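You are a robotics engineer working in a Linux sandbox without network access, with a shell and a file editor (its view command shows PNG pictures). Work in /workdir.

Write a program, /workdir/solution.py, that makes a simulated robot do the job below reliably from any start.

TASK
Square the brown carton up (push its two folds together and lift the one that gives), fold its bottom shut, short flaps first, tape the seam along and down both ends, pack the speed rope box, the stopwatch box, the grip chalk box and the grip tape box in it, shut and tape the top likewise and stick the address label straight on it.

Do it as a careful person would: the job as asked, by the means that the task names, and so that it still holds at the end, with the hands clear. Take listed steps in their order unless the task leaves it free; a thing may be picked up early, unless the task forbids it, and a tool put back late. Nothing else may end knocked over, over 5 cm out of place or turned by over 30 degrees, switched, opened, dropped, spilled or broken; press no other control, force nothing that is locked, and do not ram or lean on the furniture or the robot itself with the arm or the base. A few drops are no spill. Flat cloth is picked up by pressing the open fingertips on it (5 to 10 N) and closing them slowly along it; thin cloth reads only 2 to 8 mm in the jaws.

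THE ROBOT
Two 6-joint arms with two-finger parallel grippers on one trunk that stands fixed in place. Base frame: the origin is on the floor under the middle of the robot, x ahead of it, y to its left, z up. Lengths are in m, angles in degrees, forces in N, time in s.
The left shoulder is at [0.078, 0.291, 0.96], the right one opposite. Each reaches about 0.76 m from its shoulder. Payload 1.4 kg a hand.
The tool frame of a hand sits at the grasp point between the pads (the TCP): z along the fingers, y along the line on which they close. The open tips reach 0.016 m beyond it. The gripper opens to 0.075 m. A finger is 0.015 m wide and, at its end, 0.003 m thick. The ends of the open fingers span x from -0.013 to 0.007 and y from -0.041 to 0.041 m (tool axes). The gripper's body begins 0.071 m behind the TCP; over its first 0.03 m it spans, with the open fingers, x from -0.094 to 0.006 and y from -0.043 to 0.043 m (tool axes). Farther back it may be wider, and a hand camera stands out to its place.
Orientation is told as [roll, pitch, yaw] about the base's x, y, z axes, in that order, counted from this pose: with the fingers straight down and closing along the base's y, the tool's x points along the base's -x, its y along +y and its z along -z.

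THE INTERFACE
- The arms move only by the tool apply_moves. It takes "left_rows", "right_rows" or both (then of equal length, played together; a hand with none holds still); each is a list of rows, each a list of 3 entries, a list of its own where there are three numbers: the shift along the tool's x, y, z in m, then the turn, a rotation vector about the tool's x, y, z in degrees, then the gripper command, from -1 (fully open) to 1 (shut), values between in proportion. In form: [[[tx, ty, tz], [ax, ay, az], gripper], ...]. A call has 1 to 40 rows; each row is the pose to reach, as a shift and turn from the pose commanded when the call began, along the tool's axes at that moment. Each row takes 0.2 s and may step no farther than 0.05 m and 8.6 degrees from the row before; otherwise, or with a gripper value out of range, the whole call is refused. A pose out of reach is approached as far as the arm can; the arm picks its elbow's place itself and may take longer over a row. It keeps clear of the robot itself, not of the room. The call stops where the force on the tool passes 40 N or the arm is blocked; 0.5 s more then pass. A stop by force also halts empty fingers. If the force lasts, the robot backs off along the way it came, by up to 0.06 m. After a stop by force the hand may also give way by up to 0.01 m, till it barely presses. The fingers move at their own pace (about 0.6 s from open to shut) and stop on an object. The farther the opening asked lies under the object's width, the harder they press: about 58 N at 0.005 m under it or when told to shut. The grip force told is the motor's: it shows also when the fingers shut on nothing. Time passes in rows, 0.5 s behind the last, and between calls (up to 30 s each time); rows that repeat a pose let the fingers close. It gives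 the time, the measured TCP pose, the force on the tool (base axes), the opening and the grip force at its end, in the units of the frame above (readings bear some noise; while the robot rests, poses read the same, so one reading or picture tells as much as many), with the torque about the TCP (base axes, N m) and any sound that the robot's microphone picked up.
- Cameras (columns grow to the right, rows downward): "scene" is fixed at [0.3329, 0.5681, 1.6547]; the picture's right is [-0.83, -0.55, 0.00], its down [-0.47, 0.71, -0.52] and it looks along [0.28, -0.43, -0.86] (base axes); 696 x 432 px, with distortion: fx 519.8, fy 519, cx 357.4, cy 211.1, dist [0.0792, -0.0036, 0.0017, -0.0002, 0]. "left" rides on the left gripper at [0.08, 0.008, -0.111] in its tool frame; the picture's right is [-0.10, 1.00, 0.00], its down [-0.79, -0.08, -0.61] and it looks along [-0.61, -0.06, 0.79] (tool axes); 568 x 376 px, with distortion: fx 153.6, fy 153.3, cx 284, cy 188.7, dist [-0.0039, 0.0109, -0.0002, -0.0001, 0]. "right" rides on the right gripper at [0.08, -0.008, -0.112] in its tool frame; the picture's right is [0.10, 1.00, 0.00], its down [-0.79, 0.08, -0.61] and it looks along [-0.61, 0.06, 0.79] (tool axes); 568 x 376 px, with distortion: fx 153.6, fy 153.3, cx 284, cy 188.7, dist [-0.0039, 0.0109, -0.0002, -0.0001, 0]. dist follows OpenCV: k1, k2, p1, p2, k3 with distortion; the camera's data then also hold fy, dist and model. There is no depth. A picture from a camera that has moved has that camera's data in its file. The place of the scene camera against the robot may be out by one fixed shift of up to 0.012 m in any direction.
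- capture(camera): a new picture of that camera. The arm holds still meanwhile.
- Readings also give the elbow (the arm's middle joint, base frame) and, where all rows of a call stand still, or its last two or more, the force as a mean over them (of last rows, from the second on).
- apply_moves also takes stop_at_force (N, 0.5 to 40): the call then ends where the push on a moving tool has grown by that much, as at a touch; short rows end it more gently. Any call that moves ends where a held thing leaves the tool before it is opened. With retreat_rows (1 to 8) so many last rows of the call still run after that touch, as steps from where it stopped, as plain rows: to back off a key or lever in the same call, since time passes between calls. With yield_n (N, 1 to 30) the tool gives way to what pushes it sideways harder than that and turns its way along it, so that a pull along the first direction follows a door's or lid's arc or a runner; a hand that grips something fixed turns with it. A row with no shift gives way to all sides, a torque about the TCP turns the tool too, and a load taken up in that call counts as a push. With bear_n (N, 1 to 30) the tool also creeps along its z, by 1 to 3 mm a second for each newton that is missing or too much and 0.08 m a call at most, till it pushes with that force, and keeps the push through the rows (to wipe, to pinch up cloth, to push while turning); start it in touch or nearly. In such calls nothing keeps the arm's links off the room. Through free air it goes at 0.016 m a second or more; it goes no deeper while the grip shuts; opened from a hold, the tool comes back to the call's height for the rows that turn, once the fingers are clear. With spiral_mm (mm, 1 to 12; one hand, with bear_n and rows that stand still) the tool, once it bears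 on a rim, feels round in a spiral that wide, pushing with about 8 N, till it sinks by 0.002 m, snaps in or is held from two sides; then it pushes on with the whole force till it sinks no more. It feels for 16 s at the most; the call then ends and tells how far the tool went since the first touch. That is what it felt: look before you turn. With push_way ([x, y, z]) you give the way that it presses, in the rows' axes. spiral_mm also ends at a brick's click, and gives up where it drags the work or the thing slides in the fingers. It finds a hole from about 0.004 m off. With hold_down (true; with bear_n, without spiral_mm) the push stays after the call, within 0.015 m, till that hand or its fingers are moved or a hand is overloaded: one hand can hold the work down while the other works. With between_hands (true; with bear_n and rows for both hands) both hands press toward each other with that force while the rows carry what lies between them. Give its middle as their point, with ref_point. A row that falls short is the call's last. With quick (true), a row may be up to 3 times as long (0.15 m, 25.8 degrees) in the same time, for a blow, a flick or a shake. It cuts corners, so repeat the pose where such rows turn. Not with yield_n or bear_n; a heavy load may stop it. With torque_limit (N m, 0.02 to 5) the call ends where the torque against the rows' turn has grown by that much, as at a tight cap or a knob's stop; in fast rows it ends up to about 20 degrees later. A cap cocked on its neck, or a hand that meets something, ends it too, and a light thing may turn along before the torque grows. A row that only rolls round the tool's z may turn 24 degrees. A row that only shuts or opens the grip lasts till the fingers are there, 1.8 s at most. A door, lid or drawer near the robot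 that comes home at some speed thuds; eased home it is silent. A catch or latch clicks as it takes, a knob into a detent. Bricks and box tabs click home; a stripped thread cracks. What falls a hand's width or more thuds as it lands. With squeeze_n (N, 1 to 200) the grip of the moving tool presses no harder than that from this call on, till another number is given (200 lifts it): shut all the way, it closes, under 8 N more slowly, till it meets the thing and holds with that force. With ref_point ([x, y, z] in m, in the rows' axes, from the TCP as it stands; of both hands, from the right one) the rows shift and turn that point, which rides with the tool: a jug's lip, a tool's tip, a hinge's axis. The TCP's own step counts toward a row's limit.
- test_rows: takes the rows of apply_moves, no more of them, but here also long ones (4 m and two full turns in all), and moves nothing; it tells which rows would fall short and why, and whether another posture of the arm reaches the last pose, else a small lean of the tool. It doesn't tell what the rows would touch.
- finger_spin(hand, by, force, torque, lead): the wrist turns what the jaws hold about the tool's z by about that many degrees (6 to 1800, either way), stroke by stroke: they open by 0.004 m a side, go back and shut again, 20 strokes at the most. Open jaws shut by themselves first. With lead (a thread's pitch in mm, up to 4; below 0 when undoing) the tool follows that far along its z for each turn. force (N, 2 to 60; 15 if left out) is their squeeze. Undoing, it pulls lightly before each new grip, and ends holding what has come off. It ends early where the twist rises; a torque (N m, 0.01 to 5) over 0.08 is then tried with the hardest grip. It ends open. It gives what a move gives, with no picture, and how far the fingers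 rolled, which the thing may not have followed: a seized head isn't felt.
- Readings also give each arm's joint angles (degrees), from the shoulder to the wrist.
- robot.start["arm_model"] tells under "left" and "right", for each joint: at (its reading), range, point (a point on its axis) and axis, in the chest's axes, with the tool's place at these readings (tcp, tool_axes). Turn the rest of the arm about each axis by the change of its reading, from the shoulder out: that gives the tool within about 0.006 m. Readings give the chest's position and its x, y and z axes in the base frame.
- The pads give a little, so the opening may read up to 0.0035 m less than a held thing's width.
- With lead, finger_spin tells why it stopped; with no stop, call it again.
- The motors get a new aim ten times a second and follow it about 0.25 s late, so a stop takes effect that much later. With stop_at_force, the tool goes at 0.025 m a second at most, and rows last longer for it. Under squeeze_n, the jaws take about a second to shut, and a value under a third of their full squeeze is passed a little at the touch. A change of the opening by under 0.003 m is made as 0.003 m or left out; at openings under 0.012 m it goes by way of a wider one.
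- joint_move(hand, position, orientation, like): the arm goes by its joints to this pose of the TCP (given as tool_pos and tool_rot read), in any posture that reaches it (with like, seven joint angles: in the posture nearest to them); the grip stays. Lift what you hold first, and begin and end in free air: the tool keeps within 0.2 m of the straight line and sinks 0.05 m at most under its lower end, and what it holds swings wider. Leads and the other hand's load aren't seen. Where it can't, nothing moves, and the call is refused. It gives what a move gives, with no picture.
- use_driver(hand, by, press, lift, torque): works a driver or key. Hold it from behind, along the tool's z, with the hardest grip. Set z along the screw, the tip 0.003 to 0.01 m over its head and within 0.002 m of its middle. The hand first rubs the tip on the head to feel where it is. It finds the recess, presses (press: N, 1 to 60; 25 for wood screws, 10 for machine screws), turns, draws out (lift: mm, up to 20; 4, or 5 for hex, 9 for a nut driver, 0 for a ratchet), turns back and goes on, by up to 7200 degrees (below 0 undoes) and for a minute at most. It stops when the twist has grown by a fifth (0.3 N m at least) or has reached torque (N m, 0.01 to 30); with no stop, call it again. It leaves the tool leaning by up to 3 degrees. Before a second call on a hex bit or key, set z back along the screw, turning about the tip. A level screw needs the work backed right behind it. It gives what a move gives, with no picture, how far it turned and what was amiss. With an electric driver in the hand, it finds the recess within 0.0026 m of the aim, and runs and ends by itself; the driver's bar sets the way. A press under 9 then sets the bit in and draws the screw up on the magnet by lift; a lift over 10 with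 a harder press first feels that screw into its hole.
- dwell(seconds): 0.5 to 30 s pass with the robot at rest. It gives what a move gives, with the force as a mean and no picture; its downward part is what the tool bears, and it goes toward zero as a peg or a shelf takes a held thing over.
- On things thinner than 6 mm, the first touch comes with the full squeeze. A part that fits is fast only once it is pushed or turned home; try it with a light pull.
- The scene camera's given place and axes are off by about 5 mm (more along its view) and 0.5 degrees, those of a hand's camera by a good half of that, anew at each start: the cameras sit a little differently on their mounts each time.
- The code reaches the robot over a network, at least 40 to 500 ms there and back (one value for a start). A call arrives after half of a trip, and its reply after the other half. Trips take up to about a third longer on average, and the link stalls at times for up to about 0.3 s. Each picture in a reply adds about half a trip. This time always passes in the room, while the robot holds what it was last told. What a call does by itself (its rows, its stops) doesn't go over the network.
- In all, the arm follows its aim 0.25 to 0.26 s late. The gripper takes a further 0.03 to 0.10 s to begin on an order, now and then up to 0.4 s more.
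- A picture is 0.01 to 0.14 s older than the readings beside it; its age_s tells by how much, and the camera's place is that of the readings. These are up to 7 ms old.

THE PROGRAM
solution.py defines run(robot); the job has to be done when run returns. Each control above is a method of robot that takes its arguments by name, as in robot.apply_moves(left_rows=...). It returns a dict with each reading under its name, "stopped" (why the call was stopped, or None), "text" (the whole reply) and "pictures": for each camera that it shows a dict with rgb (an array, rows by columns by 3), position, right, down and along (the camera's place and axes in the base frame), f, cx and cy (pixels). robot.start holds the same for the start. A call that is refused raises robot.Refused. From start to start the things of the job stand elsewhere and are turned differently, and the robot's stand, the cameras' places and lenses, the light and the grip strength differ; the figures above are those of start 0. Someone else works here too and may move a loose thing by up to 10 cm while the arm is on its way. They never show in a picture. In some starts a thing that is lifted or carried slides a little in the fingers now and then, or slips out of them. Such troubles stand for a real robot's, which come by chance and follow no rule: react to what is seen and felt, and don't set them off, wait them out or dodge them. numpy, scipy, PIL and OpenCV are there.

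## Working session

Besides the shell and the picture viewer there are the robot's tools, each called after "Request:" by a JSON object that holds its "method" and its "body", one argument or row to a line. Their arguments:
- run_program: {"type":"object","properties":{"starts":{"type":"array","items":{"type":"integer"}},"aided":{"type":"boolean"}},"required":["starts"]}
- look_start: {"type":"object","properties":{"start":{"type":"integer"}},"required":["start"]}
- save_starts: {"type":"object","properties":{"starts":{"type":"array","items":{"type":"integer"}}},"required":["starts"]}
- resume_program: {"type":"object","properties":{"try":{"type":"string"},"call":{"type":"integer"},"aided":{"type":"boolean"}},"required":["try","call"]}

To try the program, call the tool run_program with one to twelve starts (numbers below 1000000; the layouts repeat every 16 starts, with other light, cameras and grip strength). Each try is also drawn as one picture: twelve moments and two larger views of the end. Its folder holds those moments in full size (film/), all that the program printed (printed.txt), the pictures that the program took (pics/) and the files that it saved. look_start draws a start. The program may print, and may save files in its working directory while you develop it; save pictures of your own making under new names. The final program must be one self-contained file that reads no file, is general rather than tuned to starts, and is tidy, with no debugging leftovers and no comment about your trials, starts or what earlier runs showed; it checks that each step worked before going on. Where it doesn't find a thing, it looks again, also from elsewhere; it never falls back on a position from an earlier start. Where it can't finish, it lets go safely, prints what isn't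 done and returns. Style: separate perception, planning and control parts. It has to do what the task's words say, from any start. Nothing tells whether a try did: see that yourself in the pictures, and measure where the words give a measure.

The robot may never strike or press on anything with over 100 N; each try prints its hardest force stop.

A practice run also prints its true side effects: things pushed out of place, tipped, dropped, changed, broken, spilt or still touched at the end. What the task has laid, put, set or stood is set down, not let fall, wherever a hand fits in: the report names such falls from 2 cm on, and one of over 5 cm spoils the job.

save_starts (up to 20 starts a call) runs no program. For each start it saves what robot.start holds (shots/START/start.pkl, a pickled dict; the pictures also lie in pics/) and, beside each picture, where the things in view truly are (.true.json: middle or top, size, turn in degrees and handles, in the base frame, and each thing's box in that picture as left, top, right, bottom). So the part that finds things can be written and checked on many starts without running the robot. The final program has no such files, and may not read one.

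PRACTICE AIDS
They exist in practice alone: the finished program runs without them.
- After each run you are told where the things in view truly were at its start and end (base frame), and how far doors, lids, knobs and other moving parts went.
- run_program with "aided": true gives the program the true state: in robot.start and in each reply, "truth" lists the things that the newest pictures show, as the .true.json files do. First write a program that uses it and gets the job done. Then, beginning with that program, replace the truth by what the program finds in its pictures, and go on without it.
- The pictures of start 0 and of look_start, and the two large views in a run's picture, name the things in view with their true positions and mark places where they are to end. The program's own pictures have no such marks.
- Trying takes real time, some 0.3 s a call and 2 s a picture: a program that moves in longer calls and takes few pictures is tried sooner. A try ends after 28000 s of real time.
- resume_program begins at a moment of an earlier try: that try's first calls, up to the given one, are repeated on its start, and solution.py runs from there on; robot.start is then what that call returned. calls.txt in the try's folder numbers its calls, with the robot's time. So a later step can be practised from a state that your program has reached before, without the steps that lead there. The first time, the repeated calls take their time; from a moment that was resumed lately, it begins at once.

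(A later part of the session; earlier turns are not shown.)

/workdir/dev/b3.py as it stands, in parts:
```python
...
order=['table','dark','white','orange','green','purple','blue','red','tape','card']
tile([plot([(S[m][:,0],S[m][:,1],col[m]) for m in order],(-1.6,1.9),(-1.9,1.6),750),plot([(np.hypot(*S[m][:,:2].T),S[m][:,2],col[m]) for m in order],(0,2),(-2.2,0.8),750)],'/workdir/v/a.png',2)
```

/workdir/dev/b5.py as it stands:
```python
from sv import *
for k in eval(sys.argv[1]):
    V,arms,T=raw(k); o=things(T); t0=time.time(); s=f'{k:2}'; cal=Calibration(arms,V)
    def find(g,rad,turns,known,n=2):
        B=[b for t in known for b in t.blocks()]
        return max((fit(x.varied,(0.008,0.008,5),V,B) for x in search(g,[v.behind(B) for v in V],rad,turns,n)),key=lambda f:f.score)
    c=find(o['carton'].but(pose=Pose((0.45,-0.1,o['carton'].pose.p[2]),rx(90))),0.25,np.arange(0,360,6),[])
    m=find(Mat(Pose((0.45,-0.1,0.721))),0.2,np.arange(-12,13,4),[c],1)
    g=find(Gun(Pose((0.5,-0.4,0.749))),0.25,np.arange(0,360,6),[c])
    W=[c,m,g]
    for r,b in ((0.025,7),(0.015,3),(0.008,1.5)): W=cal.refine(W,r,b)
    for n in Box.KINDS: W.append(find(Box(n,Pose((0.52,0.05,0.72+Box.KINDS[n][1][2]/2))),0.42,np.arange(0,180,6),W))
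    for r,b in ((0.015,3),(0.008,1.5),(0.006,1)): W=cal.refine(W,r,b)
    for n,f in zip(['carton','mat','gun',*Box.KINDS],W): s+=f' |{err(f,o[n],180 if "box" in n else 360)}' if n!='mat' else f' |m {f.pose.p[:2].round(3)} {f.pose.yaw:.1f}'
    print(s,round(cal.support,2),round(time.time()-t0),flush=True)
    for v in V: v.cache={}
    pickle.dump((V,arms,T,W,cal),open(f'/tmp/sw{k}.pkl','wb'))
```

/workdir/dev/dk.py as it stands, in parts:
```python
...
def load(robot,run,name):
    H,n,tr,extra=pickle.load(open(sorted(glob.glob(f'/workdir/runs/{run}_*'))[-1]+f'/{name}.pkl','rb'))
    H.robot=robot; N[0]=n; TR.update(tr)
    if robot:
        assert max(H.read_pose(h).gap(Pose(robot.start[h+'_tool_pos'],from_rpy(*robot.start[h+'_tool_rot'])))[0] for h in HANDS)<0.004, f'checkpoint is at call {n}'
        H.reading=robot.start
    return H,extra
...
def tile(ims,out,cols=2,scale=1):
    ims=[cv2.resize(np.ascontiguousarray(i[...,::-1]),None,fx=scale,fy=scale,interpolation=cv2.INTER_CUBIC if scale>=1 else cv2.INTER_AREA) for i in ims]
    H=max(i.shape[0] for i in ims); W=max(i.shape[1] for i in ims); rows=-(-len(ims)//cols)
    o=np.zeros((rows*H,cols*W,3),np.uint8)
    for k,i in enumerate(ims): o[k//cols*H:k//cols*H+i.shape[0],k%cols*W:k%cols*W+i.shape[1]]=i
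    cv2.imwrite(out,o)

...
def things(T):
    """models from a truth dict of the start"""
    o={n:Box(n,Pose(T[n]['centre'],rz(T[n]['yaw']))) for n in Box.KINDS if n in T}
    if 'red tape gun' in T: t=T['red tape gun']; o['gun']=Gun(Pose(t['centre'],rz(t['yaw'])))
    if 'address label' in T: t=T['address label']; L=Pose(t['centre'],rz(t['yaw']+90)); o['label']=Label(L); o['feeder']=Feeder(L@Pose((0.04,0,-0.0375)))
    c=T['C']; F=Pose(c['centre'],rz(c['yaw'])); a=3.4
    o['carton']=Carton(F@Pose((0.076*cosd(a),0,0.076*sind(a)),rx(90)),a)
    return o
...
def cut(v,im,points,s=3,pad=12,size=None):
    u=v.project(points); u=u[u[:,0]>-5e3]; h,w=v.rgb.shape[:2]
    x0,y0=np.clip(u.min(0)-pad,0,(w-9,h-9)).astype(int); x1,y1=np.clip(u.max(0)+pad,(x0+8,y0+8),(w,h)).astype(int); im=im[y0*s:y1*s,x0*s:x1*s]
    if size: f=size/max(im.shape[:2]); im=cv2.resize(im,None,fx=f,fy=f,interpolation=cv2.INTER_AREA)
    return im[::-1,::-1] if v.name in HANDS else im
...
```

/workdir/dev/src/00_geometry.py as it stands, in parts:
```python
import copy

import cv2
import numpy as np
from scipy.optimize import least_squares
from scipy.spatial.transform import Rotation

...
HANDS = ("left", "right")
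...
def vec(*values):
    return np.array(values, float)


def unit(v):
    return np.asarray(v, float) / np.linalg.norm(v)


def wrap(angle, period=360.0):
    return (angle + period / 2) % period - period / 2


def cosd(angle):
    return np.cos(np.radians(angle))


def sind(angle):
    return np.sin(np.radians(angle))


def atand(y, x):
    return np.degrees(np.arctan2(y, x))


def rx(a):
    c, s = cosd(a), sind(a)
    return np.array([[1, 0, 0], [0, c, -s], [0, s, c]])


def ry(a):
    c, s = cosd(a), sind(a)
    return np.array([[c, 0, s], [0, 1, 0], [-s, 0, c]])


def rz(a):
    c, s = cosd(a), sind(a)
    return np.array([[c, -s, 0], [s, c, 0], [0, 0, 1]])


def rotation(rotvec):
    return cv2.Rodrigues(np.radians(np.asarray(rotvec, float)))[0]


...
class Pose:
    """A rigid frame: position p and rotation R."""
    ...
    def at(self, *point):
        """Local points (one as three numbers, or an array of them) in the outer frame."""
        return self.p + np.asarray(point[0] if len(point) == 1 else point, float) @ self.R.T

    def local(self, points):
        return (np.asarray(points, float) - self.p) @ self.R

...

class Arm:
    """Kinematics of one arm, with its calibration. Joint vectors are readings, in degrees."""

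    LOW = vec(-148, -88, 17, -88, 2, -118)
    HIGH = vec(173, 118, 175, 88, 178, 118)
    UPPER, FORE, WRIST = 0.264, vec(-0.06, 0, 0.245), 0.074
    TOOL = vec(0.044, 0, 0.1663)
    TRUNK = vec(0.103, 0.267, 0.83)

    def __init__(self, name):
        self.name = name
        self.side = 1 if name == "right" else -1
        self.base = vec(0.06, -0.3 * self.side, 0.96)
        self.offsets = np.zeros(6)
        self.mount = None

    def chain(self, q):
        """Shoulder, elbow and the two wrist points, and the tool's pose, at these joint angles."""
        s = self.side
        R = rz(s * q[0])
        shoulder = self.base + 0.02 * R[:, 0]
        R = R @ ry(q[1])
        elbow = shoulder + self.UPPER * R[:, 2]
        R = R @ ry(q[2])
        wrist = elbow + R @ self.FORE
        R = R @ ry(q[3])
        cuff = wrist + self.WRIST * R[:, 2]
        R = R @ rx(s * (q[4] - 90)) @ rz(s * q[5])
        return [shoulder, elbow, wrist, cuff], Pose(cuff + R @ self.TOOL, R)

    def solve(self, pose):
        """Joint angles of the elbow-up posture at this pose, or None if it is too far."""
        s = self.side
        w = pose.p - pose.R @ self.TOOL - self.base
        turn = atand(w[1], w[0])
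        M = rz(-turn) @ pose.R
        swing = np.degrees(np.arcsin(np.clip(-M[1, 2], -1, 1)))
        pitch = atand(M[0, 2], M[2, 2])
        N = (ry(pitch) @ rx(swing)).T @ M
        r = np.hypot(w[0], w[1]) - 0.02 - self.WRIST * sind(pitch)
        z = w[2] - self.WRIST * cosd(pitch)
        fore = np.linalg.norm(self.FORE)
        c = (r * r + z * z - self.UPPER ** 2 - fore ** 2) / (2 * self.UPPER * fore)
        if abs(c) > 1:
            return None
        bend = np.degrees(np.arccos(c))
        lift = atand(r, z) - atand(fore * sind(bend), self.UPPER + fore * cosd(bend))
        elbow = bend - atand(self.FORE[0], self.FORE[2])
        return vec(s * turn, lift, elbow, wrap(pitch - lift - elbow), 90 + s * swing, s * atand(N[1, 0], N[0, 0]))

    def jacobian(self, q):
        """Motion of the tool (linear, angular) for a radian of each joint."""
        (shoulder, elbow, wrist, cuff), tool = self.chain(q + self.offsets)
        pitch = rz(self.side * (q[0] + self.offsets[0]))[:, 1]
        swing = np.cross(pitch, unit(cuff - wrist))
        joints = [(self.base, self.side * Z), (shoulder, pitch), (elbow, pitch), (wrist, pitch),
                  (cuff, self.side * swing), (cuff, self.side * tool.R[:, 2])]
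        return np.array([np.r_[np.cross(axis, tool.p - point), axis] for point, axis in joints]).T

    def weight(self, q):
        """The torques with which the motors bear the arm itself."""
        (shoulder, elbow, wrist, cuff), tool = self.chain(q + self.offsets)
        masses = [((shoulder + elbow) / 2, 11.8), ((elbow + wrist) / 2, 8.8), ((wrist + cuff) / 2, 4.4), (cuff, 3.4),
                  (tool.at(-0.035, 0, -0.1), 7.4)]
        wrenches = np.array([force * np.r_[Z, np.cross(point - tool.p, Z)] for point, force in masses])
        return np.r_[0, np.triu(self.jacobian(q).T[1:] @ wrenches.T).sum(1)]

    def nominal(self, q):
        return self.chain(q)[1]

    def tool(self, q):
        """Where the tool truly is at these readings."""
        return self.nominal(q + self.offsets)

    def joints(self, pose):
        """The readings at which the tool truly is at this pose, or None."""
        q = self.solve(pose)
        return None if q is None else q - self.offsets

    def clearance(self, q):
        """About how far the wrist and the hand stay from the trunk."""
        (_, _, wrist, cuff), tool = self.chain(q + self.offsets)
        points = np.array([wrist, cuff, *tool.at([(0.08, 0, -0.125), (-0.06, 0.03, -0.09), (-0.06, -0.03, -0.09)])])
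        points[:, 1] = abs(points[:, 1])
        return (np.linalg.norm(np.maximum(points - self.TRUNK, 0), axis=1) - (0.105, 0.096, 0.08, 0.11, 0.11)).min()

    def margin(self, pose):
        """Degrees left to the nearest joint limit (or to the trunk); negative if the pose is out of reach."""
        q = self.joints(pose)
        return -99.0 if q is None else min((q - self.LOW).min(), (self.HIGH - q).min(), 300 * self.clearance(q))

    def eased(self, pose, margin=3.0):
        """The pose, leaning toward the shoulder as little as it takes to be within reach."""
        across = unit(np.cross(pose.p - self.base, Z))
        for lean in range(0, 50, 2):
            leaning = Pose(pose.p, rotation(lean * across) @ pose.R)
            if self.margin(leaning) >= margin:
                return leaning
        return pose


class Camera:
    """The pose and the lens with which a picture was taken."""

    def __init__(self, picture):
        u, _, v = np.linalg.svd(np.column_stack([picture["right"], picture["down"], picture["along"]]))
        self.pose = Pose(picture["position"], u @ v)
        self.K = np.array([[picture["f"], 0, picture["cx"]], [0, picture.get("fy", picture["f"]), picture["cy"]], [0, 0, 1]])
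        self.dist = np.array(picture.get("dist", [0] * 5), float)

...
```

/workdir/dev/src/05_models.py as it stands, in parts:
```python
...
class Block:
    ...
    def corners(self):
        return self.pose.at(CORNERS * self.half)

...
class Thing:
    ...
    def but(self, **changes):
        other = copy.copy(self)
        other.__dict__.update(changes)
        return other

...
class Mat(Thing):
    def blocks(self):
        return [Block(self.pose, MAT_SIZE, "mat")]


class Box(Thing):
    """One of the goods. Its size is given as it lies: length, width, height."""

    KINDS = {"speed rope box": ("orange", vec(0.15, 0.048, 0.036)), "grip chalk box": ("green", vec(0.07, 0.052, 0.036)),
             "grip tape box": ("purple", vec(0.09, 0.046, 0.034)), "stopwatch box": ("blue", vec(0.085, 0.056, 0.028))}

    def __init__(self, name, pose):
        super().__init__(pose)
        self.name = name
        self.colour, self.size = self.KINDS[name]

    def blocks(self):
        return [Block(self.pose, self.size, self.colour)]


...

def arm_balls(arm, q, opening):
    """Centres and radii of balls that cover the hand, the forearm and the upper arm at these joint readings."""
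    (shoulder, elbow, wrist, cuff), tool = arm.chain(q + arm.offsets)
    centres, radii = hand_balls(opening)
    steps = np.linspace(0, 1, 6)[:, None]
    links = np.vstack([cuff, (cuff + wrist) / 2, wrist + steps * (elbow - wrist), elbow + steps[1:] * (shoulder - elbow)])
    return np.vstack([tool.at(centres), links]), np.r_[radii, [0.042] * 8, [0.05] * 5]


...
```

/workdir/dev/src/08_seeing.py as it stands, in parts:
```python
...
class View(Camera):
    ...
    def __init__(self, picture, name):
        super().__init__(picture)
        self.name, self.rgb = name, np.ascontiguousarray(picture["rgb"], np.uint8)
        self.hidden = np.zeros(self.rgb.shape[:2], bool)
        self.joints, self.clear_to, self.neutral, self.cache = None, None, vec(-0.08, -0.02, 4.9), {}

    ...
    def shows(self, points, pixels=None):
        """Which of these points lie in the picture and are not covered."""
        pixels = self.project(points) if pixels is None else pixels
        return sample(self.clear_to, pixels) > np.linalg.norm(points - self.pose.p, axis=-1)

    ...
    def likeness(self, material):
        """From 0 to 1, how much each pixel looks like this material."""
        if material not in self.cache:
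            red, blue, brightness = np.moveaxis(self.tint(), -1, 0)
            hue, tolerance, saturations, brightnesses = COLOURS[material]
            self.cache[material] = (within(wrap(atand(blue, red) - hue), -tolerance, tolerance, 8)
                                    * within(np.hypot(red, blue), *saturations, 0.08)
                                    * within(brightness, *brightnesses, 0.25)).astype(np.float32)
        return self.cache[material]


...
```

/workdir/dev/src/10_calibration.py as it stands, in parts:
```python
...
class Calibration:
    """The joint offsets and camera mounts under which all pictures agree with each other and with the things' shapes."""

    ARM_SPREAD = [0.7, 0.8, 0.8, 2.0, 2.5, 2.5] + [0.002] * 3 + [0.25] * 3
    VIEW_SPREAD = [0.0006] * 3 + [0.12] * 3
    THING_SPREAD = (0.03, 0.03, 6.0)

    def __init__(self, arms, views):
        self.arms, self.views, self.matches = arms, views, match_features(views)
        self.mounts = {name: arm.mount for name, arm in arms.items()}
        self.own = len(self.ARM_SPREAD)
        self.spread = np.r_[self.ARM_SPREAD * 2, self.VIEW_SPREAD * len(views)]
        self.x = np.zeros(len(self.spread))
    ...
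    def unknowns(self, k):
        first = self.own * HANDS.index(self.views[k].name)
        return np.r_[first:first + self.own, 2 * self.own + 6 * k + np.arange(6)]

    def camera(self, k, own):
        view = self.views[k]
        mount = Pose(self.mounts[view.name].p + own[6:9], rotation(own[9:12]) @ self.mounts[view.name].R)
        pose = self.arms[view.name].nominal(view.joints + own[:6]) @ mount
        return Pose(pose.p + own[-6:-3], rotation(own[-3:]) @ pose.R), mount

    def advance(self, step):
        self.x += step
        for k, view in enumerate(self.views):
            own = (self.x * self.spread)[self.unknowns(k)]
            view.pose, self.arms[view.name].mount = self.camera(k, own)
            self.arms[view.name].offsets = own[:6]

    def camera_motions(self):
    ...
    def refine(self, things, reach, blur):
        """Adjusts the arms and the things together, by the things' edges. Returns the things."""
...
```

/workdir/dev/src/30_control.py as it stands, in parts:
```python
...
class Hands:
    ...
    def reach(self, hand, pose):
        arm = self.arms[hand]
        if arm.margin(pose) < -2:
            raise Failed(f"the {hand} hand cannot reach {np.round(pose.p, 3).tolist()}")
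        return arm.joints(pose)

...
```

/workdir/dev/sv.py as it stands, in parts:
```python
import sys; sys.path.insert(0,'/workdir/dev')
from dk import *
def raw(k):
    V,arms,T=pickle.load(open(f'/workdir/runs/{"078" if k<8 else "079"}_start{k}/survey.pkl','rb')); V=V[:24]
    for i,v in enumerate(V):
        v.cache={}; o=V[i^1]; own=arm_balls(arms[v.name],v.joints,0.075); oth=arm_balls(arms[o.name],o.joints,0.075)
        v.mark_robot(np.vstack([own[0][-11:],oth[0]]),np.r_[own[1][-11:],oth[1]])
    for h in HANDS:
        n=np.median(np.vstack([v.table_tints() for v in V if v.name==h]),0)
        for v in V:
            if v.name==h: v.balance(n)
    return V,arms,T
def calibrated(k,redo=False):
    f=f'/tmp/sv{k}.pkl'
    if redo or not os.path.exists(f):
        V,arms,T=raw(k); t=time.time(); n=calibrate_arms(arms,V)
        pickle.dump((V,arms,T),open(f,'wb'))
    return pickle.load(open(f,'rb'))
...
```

```bash
cd /workdir
cat > dev/b7.py <<'E'
from sv import *
class Ext(Calibration):
    def camera(s,k,own):
        v=s.views[k]; arm=s.arms[v.name]; mount=Pose(s.mounts[v.name].p+own[6:9],rotation(own[9:12])@s.mounts[v.name].R)
        q=v.joints+own[:6]; q=q+own[18:24]*v.tau
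        P=Pose(arm.base+own[12:15],rotation([own[15],own[16],0]))@Pose(-arm.base)@arm.nominal(q)@mount
        return Pose(P.p+own[-6:-3],rotation(own[-3:])@P.R),mount
for k in eval(sys.argv[1]):
  for mode in eval(sys.argv[2]):
    V,arms,T,W,cal=pickle.load(open(f'/tmp/sw{k}.pkl','rb'))
    for v in V: v.tau=arms[v.name].weight(v.joints)
    cal.__class__=Ext; e=1e-7; b=1 if 'b' in mode else e; g=1 if 'g' in mode else e
    sp=[0.7,0.8,0.8,2,2.5,2.5]+[0.002]*3+[0.25]*3+[0.002*b,0.002*b,0.01*b,1*b,1*b,e]+[e,0.2*g,0.2*g,1*g,1*g,1*g]
    x=cal.x; cal.own=24; cal.spread=np.r_[sp*2,cal.VIEW_SPREAD*24]; cal.x=np.r_[x[:12],np.zeros(12),x[12:24],np.zeros(12),x[24:]]
    for r,bl in ((0.012,2.5),(0.008,1.5),(0.006,1),(0.006,1)): W=cal.refine(W,r,bl)
    y=cal.x*cal.spread; f=lambda a:' '.join(f'{x:5.2f}' for x in a)
    print(f'{k:2} {mode:2} c{(cal.x[:48]**2).sum():3.0f} {(cal.x[48:]**2).sum():3.0f} s{cal.support:.3f}',*[(f(np.r_[y[o+12:o+15]*1e3,y[o+15:o+17]]) if 'b' in mode else '')+' ; '+(f(y[o+19:o+24]) if 'g' in mode else '')+' |' for o in (0,24)],flush=True)
E
export OMP_NUM_THREADS=1 OPENBLAS_NUM_THREADS=1; python3 dev/b7.py '(0,1,2,3,5)' '("","b","bg")' > /tmp/o1 & python3 dev/b7.py '(6,7,9,13,15)' '("","b","bg")' >/tmp/o2; wait; cat /tmp/o1 /tmp/o2
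```

```text
 0    c 22  60 s0.599  ;  |  ;  |
 0 b  c 26  34 s0.604 -1.73  2.84 -4.52  0.22 -0.35 ;  |  1.73 -2.83 -2.08 -0.41 -0.44 ;  |
 0 bg c 22  21 s0.607 -1.77  2.99 -4.38  0.21 -0.42 ; -0.02  0.07 -0.50 -0.60 -0.06 |  1.77 -2.99 -2.08 -0.22 -0.71 ; -0.05 -0.09 -0.85 -0.73 -0.04 |
 1    c 23  37 s0.566  ;  |  ;  |
 1 b  c 22  29 s0.570 -1.00 -0.01  0.77  0.16 -0.20 ;  |  1.00  0.01 -1.13  0.13  0.61 ;  |
 1 bg c 21  23 s0.571 -1.06  0.29  0.11  0.13 -0.22 ; -0.03  0.06 -0.57 -0.32  0.00 |  1.06 -0.29 -0.07  0.11  0.55 ; -0.02  0.00 -0.44 -0.23 -0.10 |
 2    c 21  52 s0.541  ;  |  ;  |
 2 b  c 23  47 s0.541  1.01  0.94 -2.87  0.32 -0.44 ;  | -1.01 -0.94  0.08 -0.12 -0.28 ;  |
 2 bg c 16  34 s0.544  1.00  1.55 -0.83  0.26 -0.60 ; -0.02  0.00 -0.77 -1.30 -0.03 | -1.00 -1.55  1.75 -0.07 -0.48 ; -0.04 -0.12 -0.58 -0.64 -0.03 |
 3    c 26  35 s0.514  ;  |  ;  |
 3 b  c 27  30 s0.515  0.22 -0.61 -4.07  0.19 -0.01 ;  | -0.22  0.61 -2.64 -0.14 -0.68 ;  |
 3 bg c 20  23 s0.516  0.19 -0.43 -4.21  0.14 -0.09 ; -0.01  0.10 -0.31 -0.48  0.06 | -0.18  0.43 -3.73  0.05 -1.12 ; -0.08 -0.09 -0.51 -1.17 -0.03 |
 5    c 18  67 s0.571  ;  |  ;  |
 5 b  c 19  42 s0.578 -1.19  1.37 -1.99  0.40 -0.17 ;  |  1.19 -1.37 -5.15 -0.44 -0.74 ;  |
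 5 bg c 18  27 s0.584 -1.20  1.78 -1.38  0.33 -0.33 ; -0.04  0.10 -0.69 -1.25 -0.02 |  1.20 -1.78 -2.79 -0.28 -0.99 ; -0.05 -0.07 -0.55 -1.11  0.03 |
 6    c 21  39 s0.634  ;  |  ;  |
 6 b  c 25  33 s0.636 -0.16  0.97 -2.41  0.17 -0.36 ;  |  0.16 -0.97 -3.56 -0.03 -0.44 ;  |
 6 bg c 15  25 s0.636 -0.16  1.52 -2.05  0.14 -0.39 ; -0.04  0.05 -0.56 -0.65  0.01 |  0.16 -1.52 -0.52  0.12 -0.63 ; -0.04 -0.07 -0.46 -1.26 -0.07 |
 7    c 21  48 s0.596  ;  |  ;  |
 7 b  c 21  38 s0.602 -2.12  0.17 -1.99  0.24 -0.71 ;  |  2.12 -0.17 -2.12 -0.23 -0.53 ;  |
 7 bg c 19  29 s0.601 -2.04  0.45 -1.20  0.20 -0.69 ; -0.05  0.03 -0.57 -0.69  0.02 |  2.04 -0.45 -0.61 -0.20 -0.70 ; -0.03 -0.10 -0.43 -0.57 -0.00 |
 9    c 22  61 s0.576  ;  |  ;  |
 9 b  c 30  40 s0.584  1.10  3.16 -3.78  0.41 -0.24 ;  | -1.10 -3.16 -4.52  0.16 -0.85 ;  |
 9 bg c 27  32 s0.583  1.05  3.59 -2.81  0.50 -0.13 ; -0.02  0.09 -0.64 -0.52 -0.02 | -1.04 -3.60 -2.08  0.37 -1.05 ; -0.05 -0.14 -0.50 -0.91  0.02 |
13    c 30  47 s0.559  ;  |  ;  |
13 b  c 33  31 s0.564 -1.77  2.80 -5.12  0.08 -0.23 ;  |  1.77 -2.80 -1.21 -0.09 -0.21 ;  |
13 bg c 32  22 s0.567 -1.72  3.57 -5.07  0.13 -0.18 ; -0.03  0.08 -0.60 -0.34  0.09 |  1.72 -3.57  2.19  0.03 -0.53 ; -0.03 -0.14 -0.64 -1.11  0.00 |
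15    c 19  58 s0.538  ;  |  ;  |
15 b  c 22  31 s0.545 -0.35  2.64  0.59  0.82 -0.33 ;  |  0.35 -2.64 -2.96 -0.15 -0.72 ;  |
15 bg c 22  25 s0.547 -0.35  2.94  0.53  0.75 -0.44 ; -0.04  0.03 -0.39 -0.79  0.04 |  0.35 -2.94 -1.93 -0.12 -0.76 ; -0.03 -0.10 -0.33 -0.38 -0.01 |
```

```bash
cd /workdir; cp -r dev/src dev/src_old; python3 - <<'E'
p='/workdir/dev/src/00_geometry.py'; s=open(p).read()
a,b=s.index('class Arm:'),s.index('class Camera:')
s=s[:a]+'''class Arm:
    """Kinematics of one arm, with its calibration. Joint vectors are in degrees: true angles, or readings of them."""

    LOW = vec(-148, -88, 17, -88, 2, -118)
    HIGH = vec(173, 118, 175, 88, 178, 118)
    UPPER, FORE, WRIST = 0.264, vec(-0.06, 0, 0.245), 0.074
    TOOL = vec(0.044, 0, 0.1663)
    FLEX = vec(0.035, 0.035, 0.04, 0.55, 0.7, 0.5)  # degrees for each N m that the motors do not notice

    def __init__(self, name):
        self.name = name
        self.side = 1 if name == "right" else -1
        self.base = self.nominal_base = Pose((0.06, -0.3 * self.side, 0.96))
        self.offsets = np.zeros(6)
        self.mount = None

    def chain(self, angles, base=None):
        """Shoulder, elbow and the two wrist points, and the tool's pose."""
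        s, base = self.side, base or self.base
        R = base.R @ rz(s * angles[0])
        shoulder = base.p + 0.02 * R[:, 0]
        R = R @ ry(angles[1])
        elbow = shoulder + self.UPPER * R[:, 2]
        R = R @ ry(angles[2])
        wrist = elbow + R @ self.FORE
        R = R @ ry(angles[3])
        cuff = wrist + self.WRIST * R[:, 2]
        R = R @ rx(s * (angles[4] - 90)) @ rz(s * angles[5])
        return np.array([shoulder, elbow, wrist, cuff]), Pose(cuff + R @ self.TOOL, R)

    def tool(self, angles):
        return self.chain(angles)[1]

    def nominal(self, readings):
        """The pose that the robot tells at these readings."""
        return self.chain(readings, self.nominal_base)[1]

    def solve(self, pose):
        """The angles of the elbow-up posture at this pose, or None if it is too far."""
        s = self.side
        w = self.base.local(pose.p - pose.R @ self.TOOL)
        turn = atand(w[1], w[0])
        M = rz(-turn) @ self.base.R.T @ pose.R
        swing, pitch = atand(-M[1, 2], math.hypot(M[0, 2], M[2, 2])), atand(M[0, 2], M[2, 2])
        N = (ry(pitch) @ rx(swing)).T @ M
        r = math.hypot(w[0], w[1]) - 0.02 - self.WRIST * sind(pitch)
        z = w[2] - self.WRIST * cosd(pitch)
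        fore = math.hypot(*self.FORE)
        c = (r * r + z * z - self.UPPER ** 2 - fore ** 2) / (2 * self.UPPER * fore)
        if abs(c) > 1:
            return None
        bend = math.degrees(math.acos(c))
        lift = atand(r, z) - atand(fore * sind(bend), self.UPPER + fore * cosd(bend))
        elbow = bend - atand(self.FORE[0], self.FORE[2])
        return vec(s * turn, lift, elbow, wrap(pitch - lift - elbow), 90 + s * swing, s * atand(N[1, 0], N[0, 0]))

    def jacobian(self, angles):
        """Motion of the tool (linear, angular) for a radian of each joint."""
        (shoulder, elbow, wrist, cuff), tool = self.chain(angles)
        pitch = self.base.R @ rz(self.side * angles[0])[:, 1]
        swing = np.cross(pitch, unit(cuff - wrist))
        points = np.array([self.base.p, shoulder, elbow, wrist, cuff, cuff])
        turns = np.array([self.side * Z, pitch, pitch, pitch, self.side * swing, self.side * tool.R[:, 2]])
        return np.hstack([np.cross(turns, tool.p - points), turns]).T

    def weight(self, angles):
        """The torques with which the motors bear the arm itself."""
        joints, tool = self.chain(angles)
        points = np.vstack([(joints[1:] + joints[:-1]) / 2, joints[3], tool.at(-0.035, 0, -0.1)])
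        wrenches = vec(11.8, 8.8, 4.4, 3.4, 7.4)[:, None] * np.hstack([np.tile(Z, (5, 1)), np.cross(points - tool.p, Z)])
        return np.r_[0, np.triu(self.jacobian(angles).T[1:] @ wrenches.T).sum(1)]

    def margin(self, angles):
        """Degrees left to the nearest joint limit, or the like to the trunk; negative if out of reach."""
        if angles is None:
            return -99.0
        joints, tool = self.chain(angles)
        points = np.vstack([joints[2:], tool.at([(0.08, 0, -0.125), (-0.06, 0.03, -0.09), (-0.06, -0.03, -0.09)])])
        points[:, 1] = abs(points[:, 1])
        trunk = np.linalg.norm(np.maximum(points - (0.103, 0.267, 0.83), 0), axis=1) - (0.11, 0.101, 0.085, 0.115, 0.115)
        readings = angles - self.offsets
        return min((readings - self.LOW).min(), (self.HIGH - readings).min(), 300 * trunk.min())

    def reaches(self, pose):
        return self.margin(self.solve(pose))

    def eased(self, pose, margin=3.0):
        """The pose, leaning toward the shoulder as little as it takes to be within reach."""
        across = unit(np.cross(pose.p - self.base.p, Z))
        for lean in range(0, 50, 2):
            leaning = Pose(pose.p, rotation(lean * across) @ pose.R)
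            if self.reaches(leaning) >= margin:
                return leaning
        return pose


'''+s[b:]
s=s.replace("import copy\n","import copy\nimport math\n").replace("from scipy.optimize import least_squares\n","")
s=s.replace("return np.cos(np.radians(angle))","return math.cos(math.radians(angle))").replace("return np.sin(np.radians(angle))","return math.sin(math.radians(angle))").replace("return np.degrees(np.arctan2(y, x))","return math.degrees(math.atan2(y, x))")
open(p,'w').write(s)
p='/workdir/dev/src/08_seeing.py'; s=open(p).read()
s=s.replace("wrap(atand(blue, red) - hue)","wrap(np.degrees(np.arctan2(blue, red)) - hue)")
open(p,'w').write(s)
p='/workdir/dev/src/05_models.py'; s=open(p).read()
s=s.replace("def arm_balls(arm, q, opening):","def arm_balls(arm, angles, opening):").replace(" at these joint readings.",".").replace("arm.chain(q + arm.offsets)","arm.chain(angles)")
open(p,'w').write(s)
p='/workdir/dev/src/10_calibration.py'; s=open(p).read()
s=s.replace("[0.25] * 3\n","[0.25] * 3 + [0.002, 0.002, 0.004, 0.4, 0.5]\n")
s=s.replace('''        view = self.views[k]
        mount = Pose(self.mounts[view.name].p + own[6:9], rotation(own[9:12]) @ self.mounts[view.name].R)
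        pose = self.arms[view.name].nominal(view.joints + own[:6]) @ mount
        return Pose(pose.p + own[-6:-3], rotation(own[-3:]) @ pose.R), mount
''','''        """The pose of a view's camera, its mount and its arm's base, under these values of its unknowns."""
        view = self.views[k]
        arm, mount = self.arms[view.name], self.mounts[view.name]
        mount = Pose(mount.p + own[6:9], rotation(own[9:12]) @ mount.R)
        base = arm.nominal_base @ Pose(own[12:15], rotation((own[15], own[16], 0)))
        pose = arm.chain(view.angles + own[:6], base)[1] @ mount
        return Pose(pose.p + own[-6:-3], rotation(own[-3:]) @ pose.R), mount, base
''').replace('''            own = (self.x * self.spread)[self.unknowns(k)]
            view.pose, self.arms[view.name].mount = self.camera(k, own)
            self.arms[view.name].offsets = own[:6]
''','''            arm, own = self.arms[view.name], (self.x * self.spread)[self.unknowns(k)]
            view.pose, arm.mount, arm.base = self.camera(k, own)
            arm.offsets = own[:6]
''').replace("The joint offsets and camera mounts under","The joint offsets, arm bases and camera mounts under")
open(p,'w').write(s)
p='/workdir/dev/src/08_seeing.py'; s=open(p).read()
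s=s.replace("self.joints, self.clear_to,","self.angles, self.clear_to,")
open(p,'w').write(s)
p='/workdir/dev/sv.py'; s=open(p).read()
s=s.replace('''    for i,v in enumerate(V):
''','''    for h in HANDS: m=arms[h].mount; arms[h]=Arm(h); arms[h].mount=m
    for v in V: v.angles=v.joints-Arm.FLEX*arms[v.name].weight(v.joints)
    for i,v in enumerate(V):
''')
s+='''
def gauge(W,o):
    """rigid map from the truth's frame into the program's, from things found (list) and true (list)"""
    a=np.array([t.pose.p[:2] for t in o]); b=np.array([t.pose.p[:2] for t in W]); w=np.ones(len(a))
    for _ in range(12):
        ma,mb=w@a/w.sum(),w@b/w.sum(); A_,B_=a-ma,b-mb; yaw=atand(w@(A_[:,0]*B_[:,1]-A_[:,1]*B_[:,0]),w@(A_*B_).sum(1))
        G=Pose((*(mb-rz(yaw)[:2,:2]@ma),0),rz(yaw)); w=1/(1+(np.linalg.norm(G.at(np.c_[a,0*a[:,0]])[:,:2]-b,axis=1)/0.003)**2)
    return G
'''
open(p,'w').write(s)
p='/workdir/dev/b5.py'; s=open(p).read()
s=s.replace("    for n,f in zip(['carton'","    N_=['carton','gun',*Box.KINDS]; G=gauge(W[:1]+W[2:],[o[n] for n in N_]); o={n:t.but(pose=G@t.pose) for n,t in o.items()}\n    for n,f in zip(['carton'").replace("f' |m {f.pose.p[:2].round(3)} {f.pose.yaw:.1f}'","f' |m {f.pose.yaw-G.yaw:4.1f}'")
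open(p,'w').write(s)
E
export OMP_NUM_THREADS=1 OPENBLAS_NUM_THREADS=1; python3 dev/b5.py 'range(8)' > /tmp/o1 & python3 dev/b5.py 'range(8,16)' >/tmp/o2; wait; cat /tmp/o1 /tmp/o2
cat > dev/b8.py <<'E'
from sv import *
ims=[]
for k,n in ((4,'speed rope box'),(4,'grip chalk box'),(11,'speed rope box'),(11,'stopwatch box'),(12,'grip tape box'),(13,'stopwatch box')):
    V,arms,T,W,cal=pickle.load(open(f'/tmp/sw{k}.pkl','rb')); o=things(T); G=gauge(W[:1]+W[2:],[o[n] for n in ['carton','gun',*Box.KINDS]]); b=o[n].but(pose=G@o[n].pose); c=b.blocks()[0].corners()
    U=sorted([v for v in V if v.shows(c).mean()>0.7],key=lambda v:np.linalg.norm(v.pose.p-b.pose.p))[:8:2]
    for v in (U+U+U+U)[:4]:
        ims.append(cut(v,v.rgb,c,1,8,150)); ims.append(cut(v,np.dstack([v.likeness(b.colour)*255]*3).astype(np.uint8),c,1,8,150))
tile(ims,'/workdir/v/a.png',8)
E
python3 dev/b8.py
```

```text
 0 | -2,  1,-0.7 |m -0.3 |  2,  1, 1.1 |  0, -1,-0.1 | -1, -1,-1.2 |  0,  1,-0.5 | 11, -5,-0.1 0.58 10
 1 | -1,  1,-0.5 |m  0.1 |  4, -3,-0.1 |  0,  1,-0.4 | -0,  0,-0.0 | -0, -1, 0.2 |  0,  0,-0.0 0.57 10
 2 | -0,  1,-0.1 |m  0.0 |  0, -2, 0.6 |  0,  0,-0.0 | -0,  0,-0.2 |  0, -0, 0.2 | -0,  0, 0.2 0.54 10
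 3 |  1,  0, 0.5 |m  0.1 | -0, -1, 0.2 | -0,  1, 0.2 |-12, -7,87.7 |  0,  1,-0.1 |  0, -0, 0.3 0.51 10
 4 | -1,  2,-0.2 |m -0.4 |  0, -1, 0.5 |384,-326,87.9 | -2,  0,62.5 |  1, -1,-1.5 |  2,  0,-0.2 0.54 10
 5 |  1,  1,-0.3 |m -0.1 | -0,  0, 1.1 | -0, -0,-0.1 | -0, -0,-0.1 |  0, -0, 0.5 | -0, -0, 0.2 0.58 11
 6 | -1,  0,-0.5 |m  0.1 |  1,  2, 1.8 |  1, -1,-0.7 |  0, -0,-0.0 | -0, -1,-0.0 | -0, -0,-0.3 0.64 11
 7 | -0,  0,-0.0 |m  0.1 |  0, -0, 1.0 | -0,  1,-0.3 |  0,  0,-0.3 | -0, -0,-0.2 |  0, -1,-0.7 0.6 10
 8 | -0,  1, 0.1 |m  0.1 |  0, -1, 0.5 |  0,  0,-0.3 | -1, -1,-0.7 |  1,  0,-0.1 | -0,  1,-0.9 0.53 10
 9 |  1, -0,-0.2 |m  0.0 | -0,  1, 1.3 |  0, -0, 0.3 |  0, -1,-0.1 | -4, -1, 9.9 | -0, -0,-0.1 0.57 10
10 |  1,  3,-0.2 |m -0.6 |  1, -1,-0.3 |452,-282,-73.2 |  1,  1,-0.6 | -2, -1,-1.2 | -6, -8,-24.7 0.49 10
11 |  1,  0, 0.3 |m  0.0 | -0,  0, 0.1 |318,-283,-54.1 | -1, -0,-4.8 | -0, -0,-0.7 | -8,-29,-1.9 0.5 10
12 | -0,  1,-0.5 |m  0.4 | -0, -3, 2.6 |  0,  1, 0.4 |  0,  0, 0.3 |  0,  0,-0.4 | -0, -1, 0.1 0.56 10
13 | -0,  0,-0.4 |m  0.1 |  0,  0, 1.1 | -0, -0,-0.6 | -0, -0,-0.2 | -0, -0,-0.3 | 12,  9,-0.4 0.57 10
14 | -1,  1,-0.1 |m -0.3 |  3, -3, 0.3 |  0,  1, 0.2 |  0, -1,-0.5 |-16, -2,26.7 |  0,  0, 0.2 0.56 10
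15 | -1,  1,-0.3 |m  0.2 |  0, -1, 2.6 | -1, -0, 0.5 |  0,  0, 0.4 |  1, -0,-5.1 | -0,  0,-0.1 0.53 10
```

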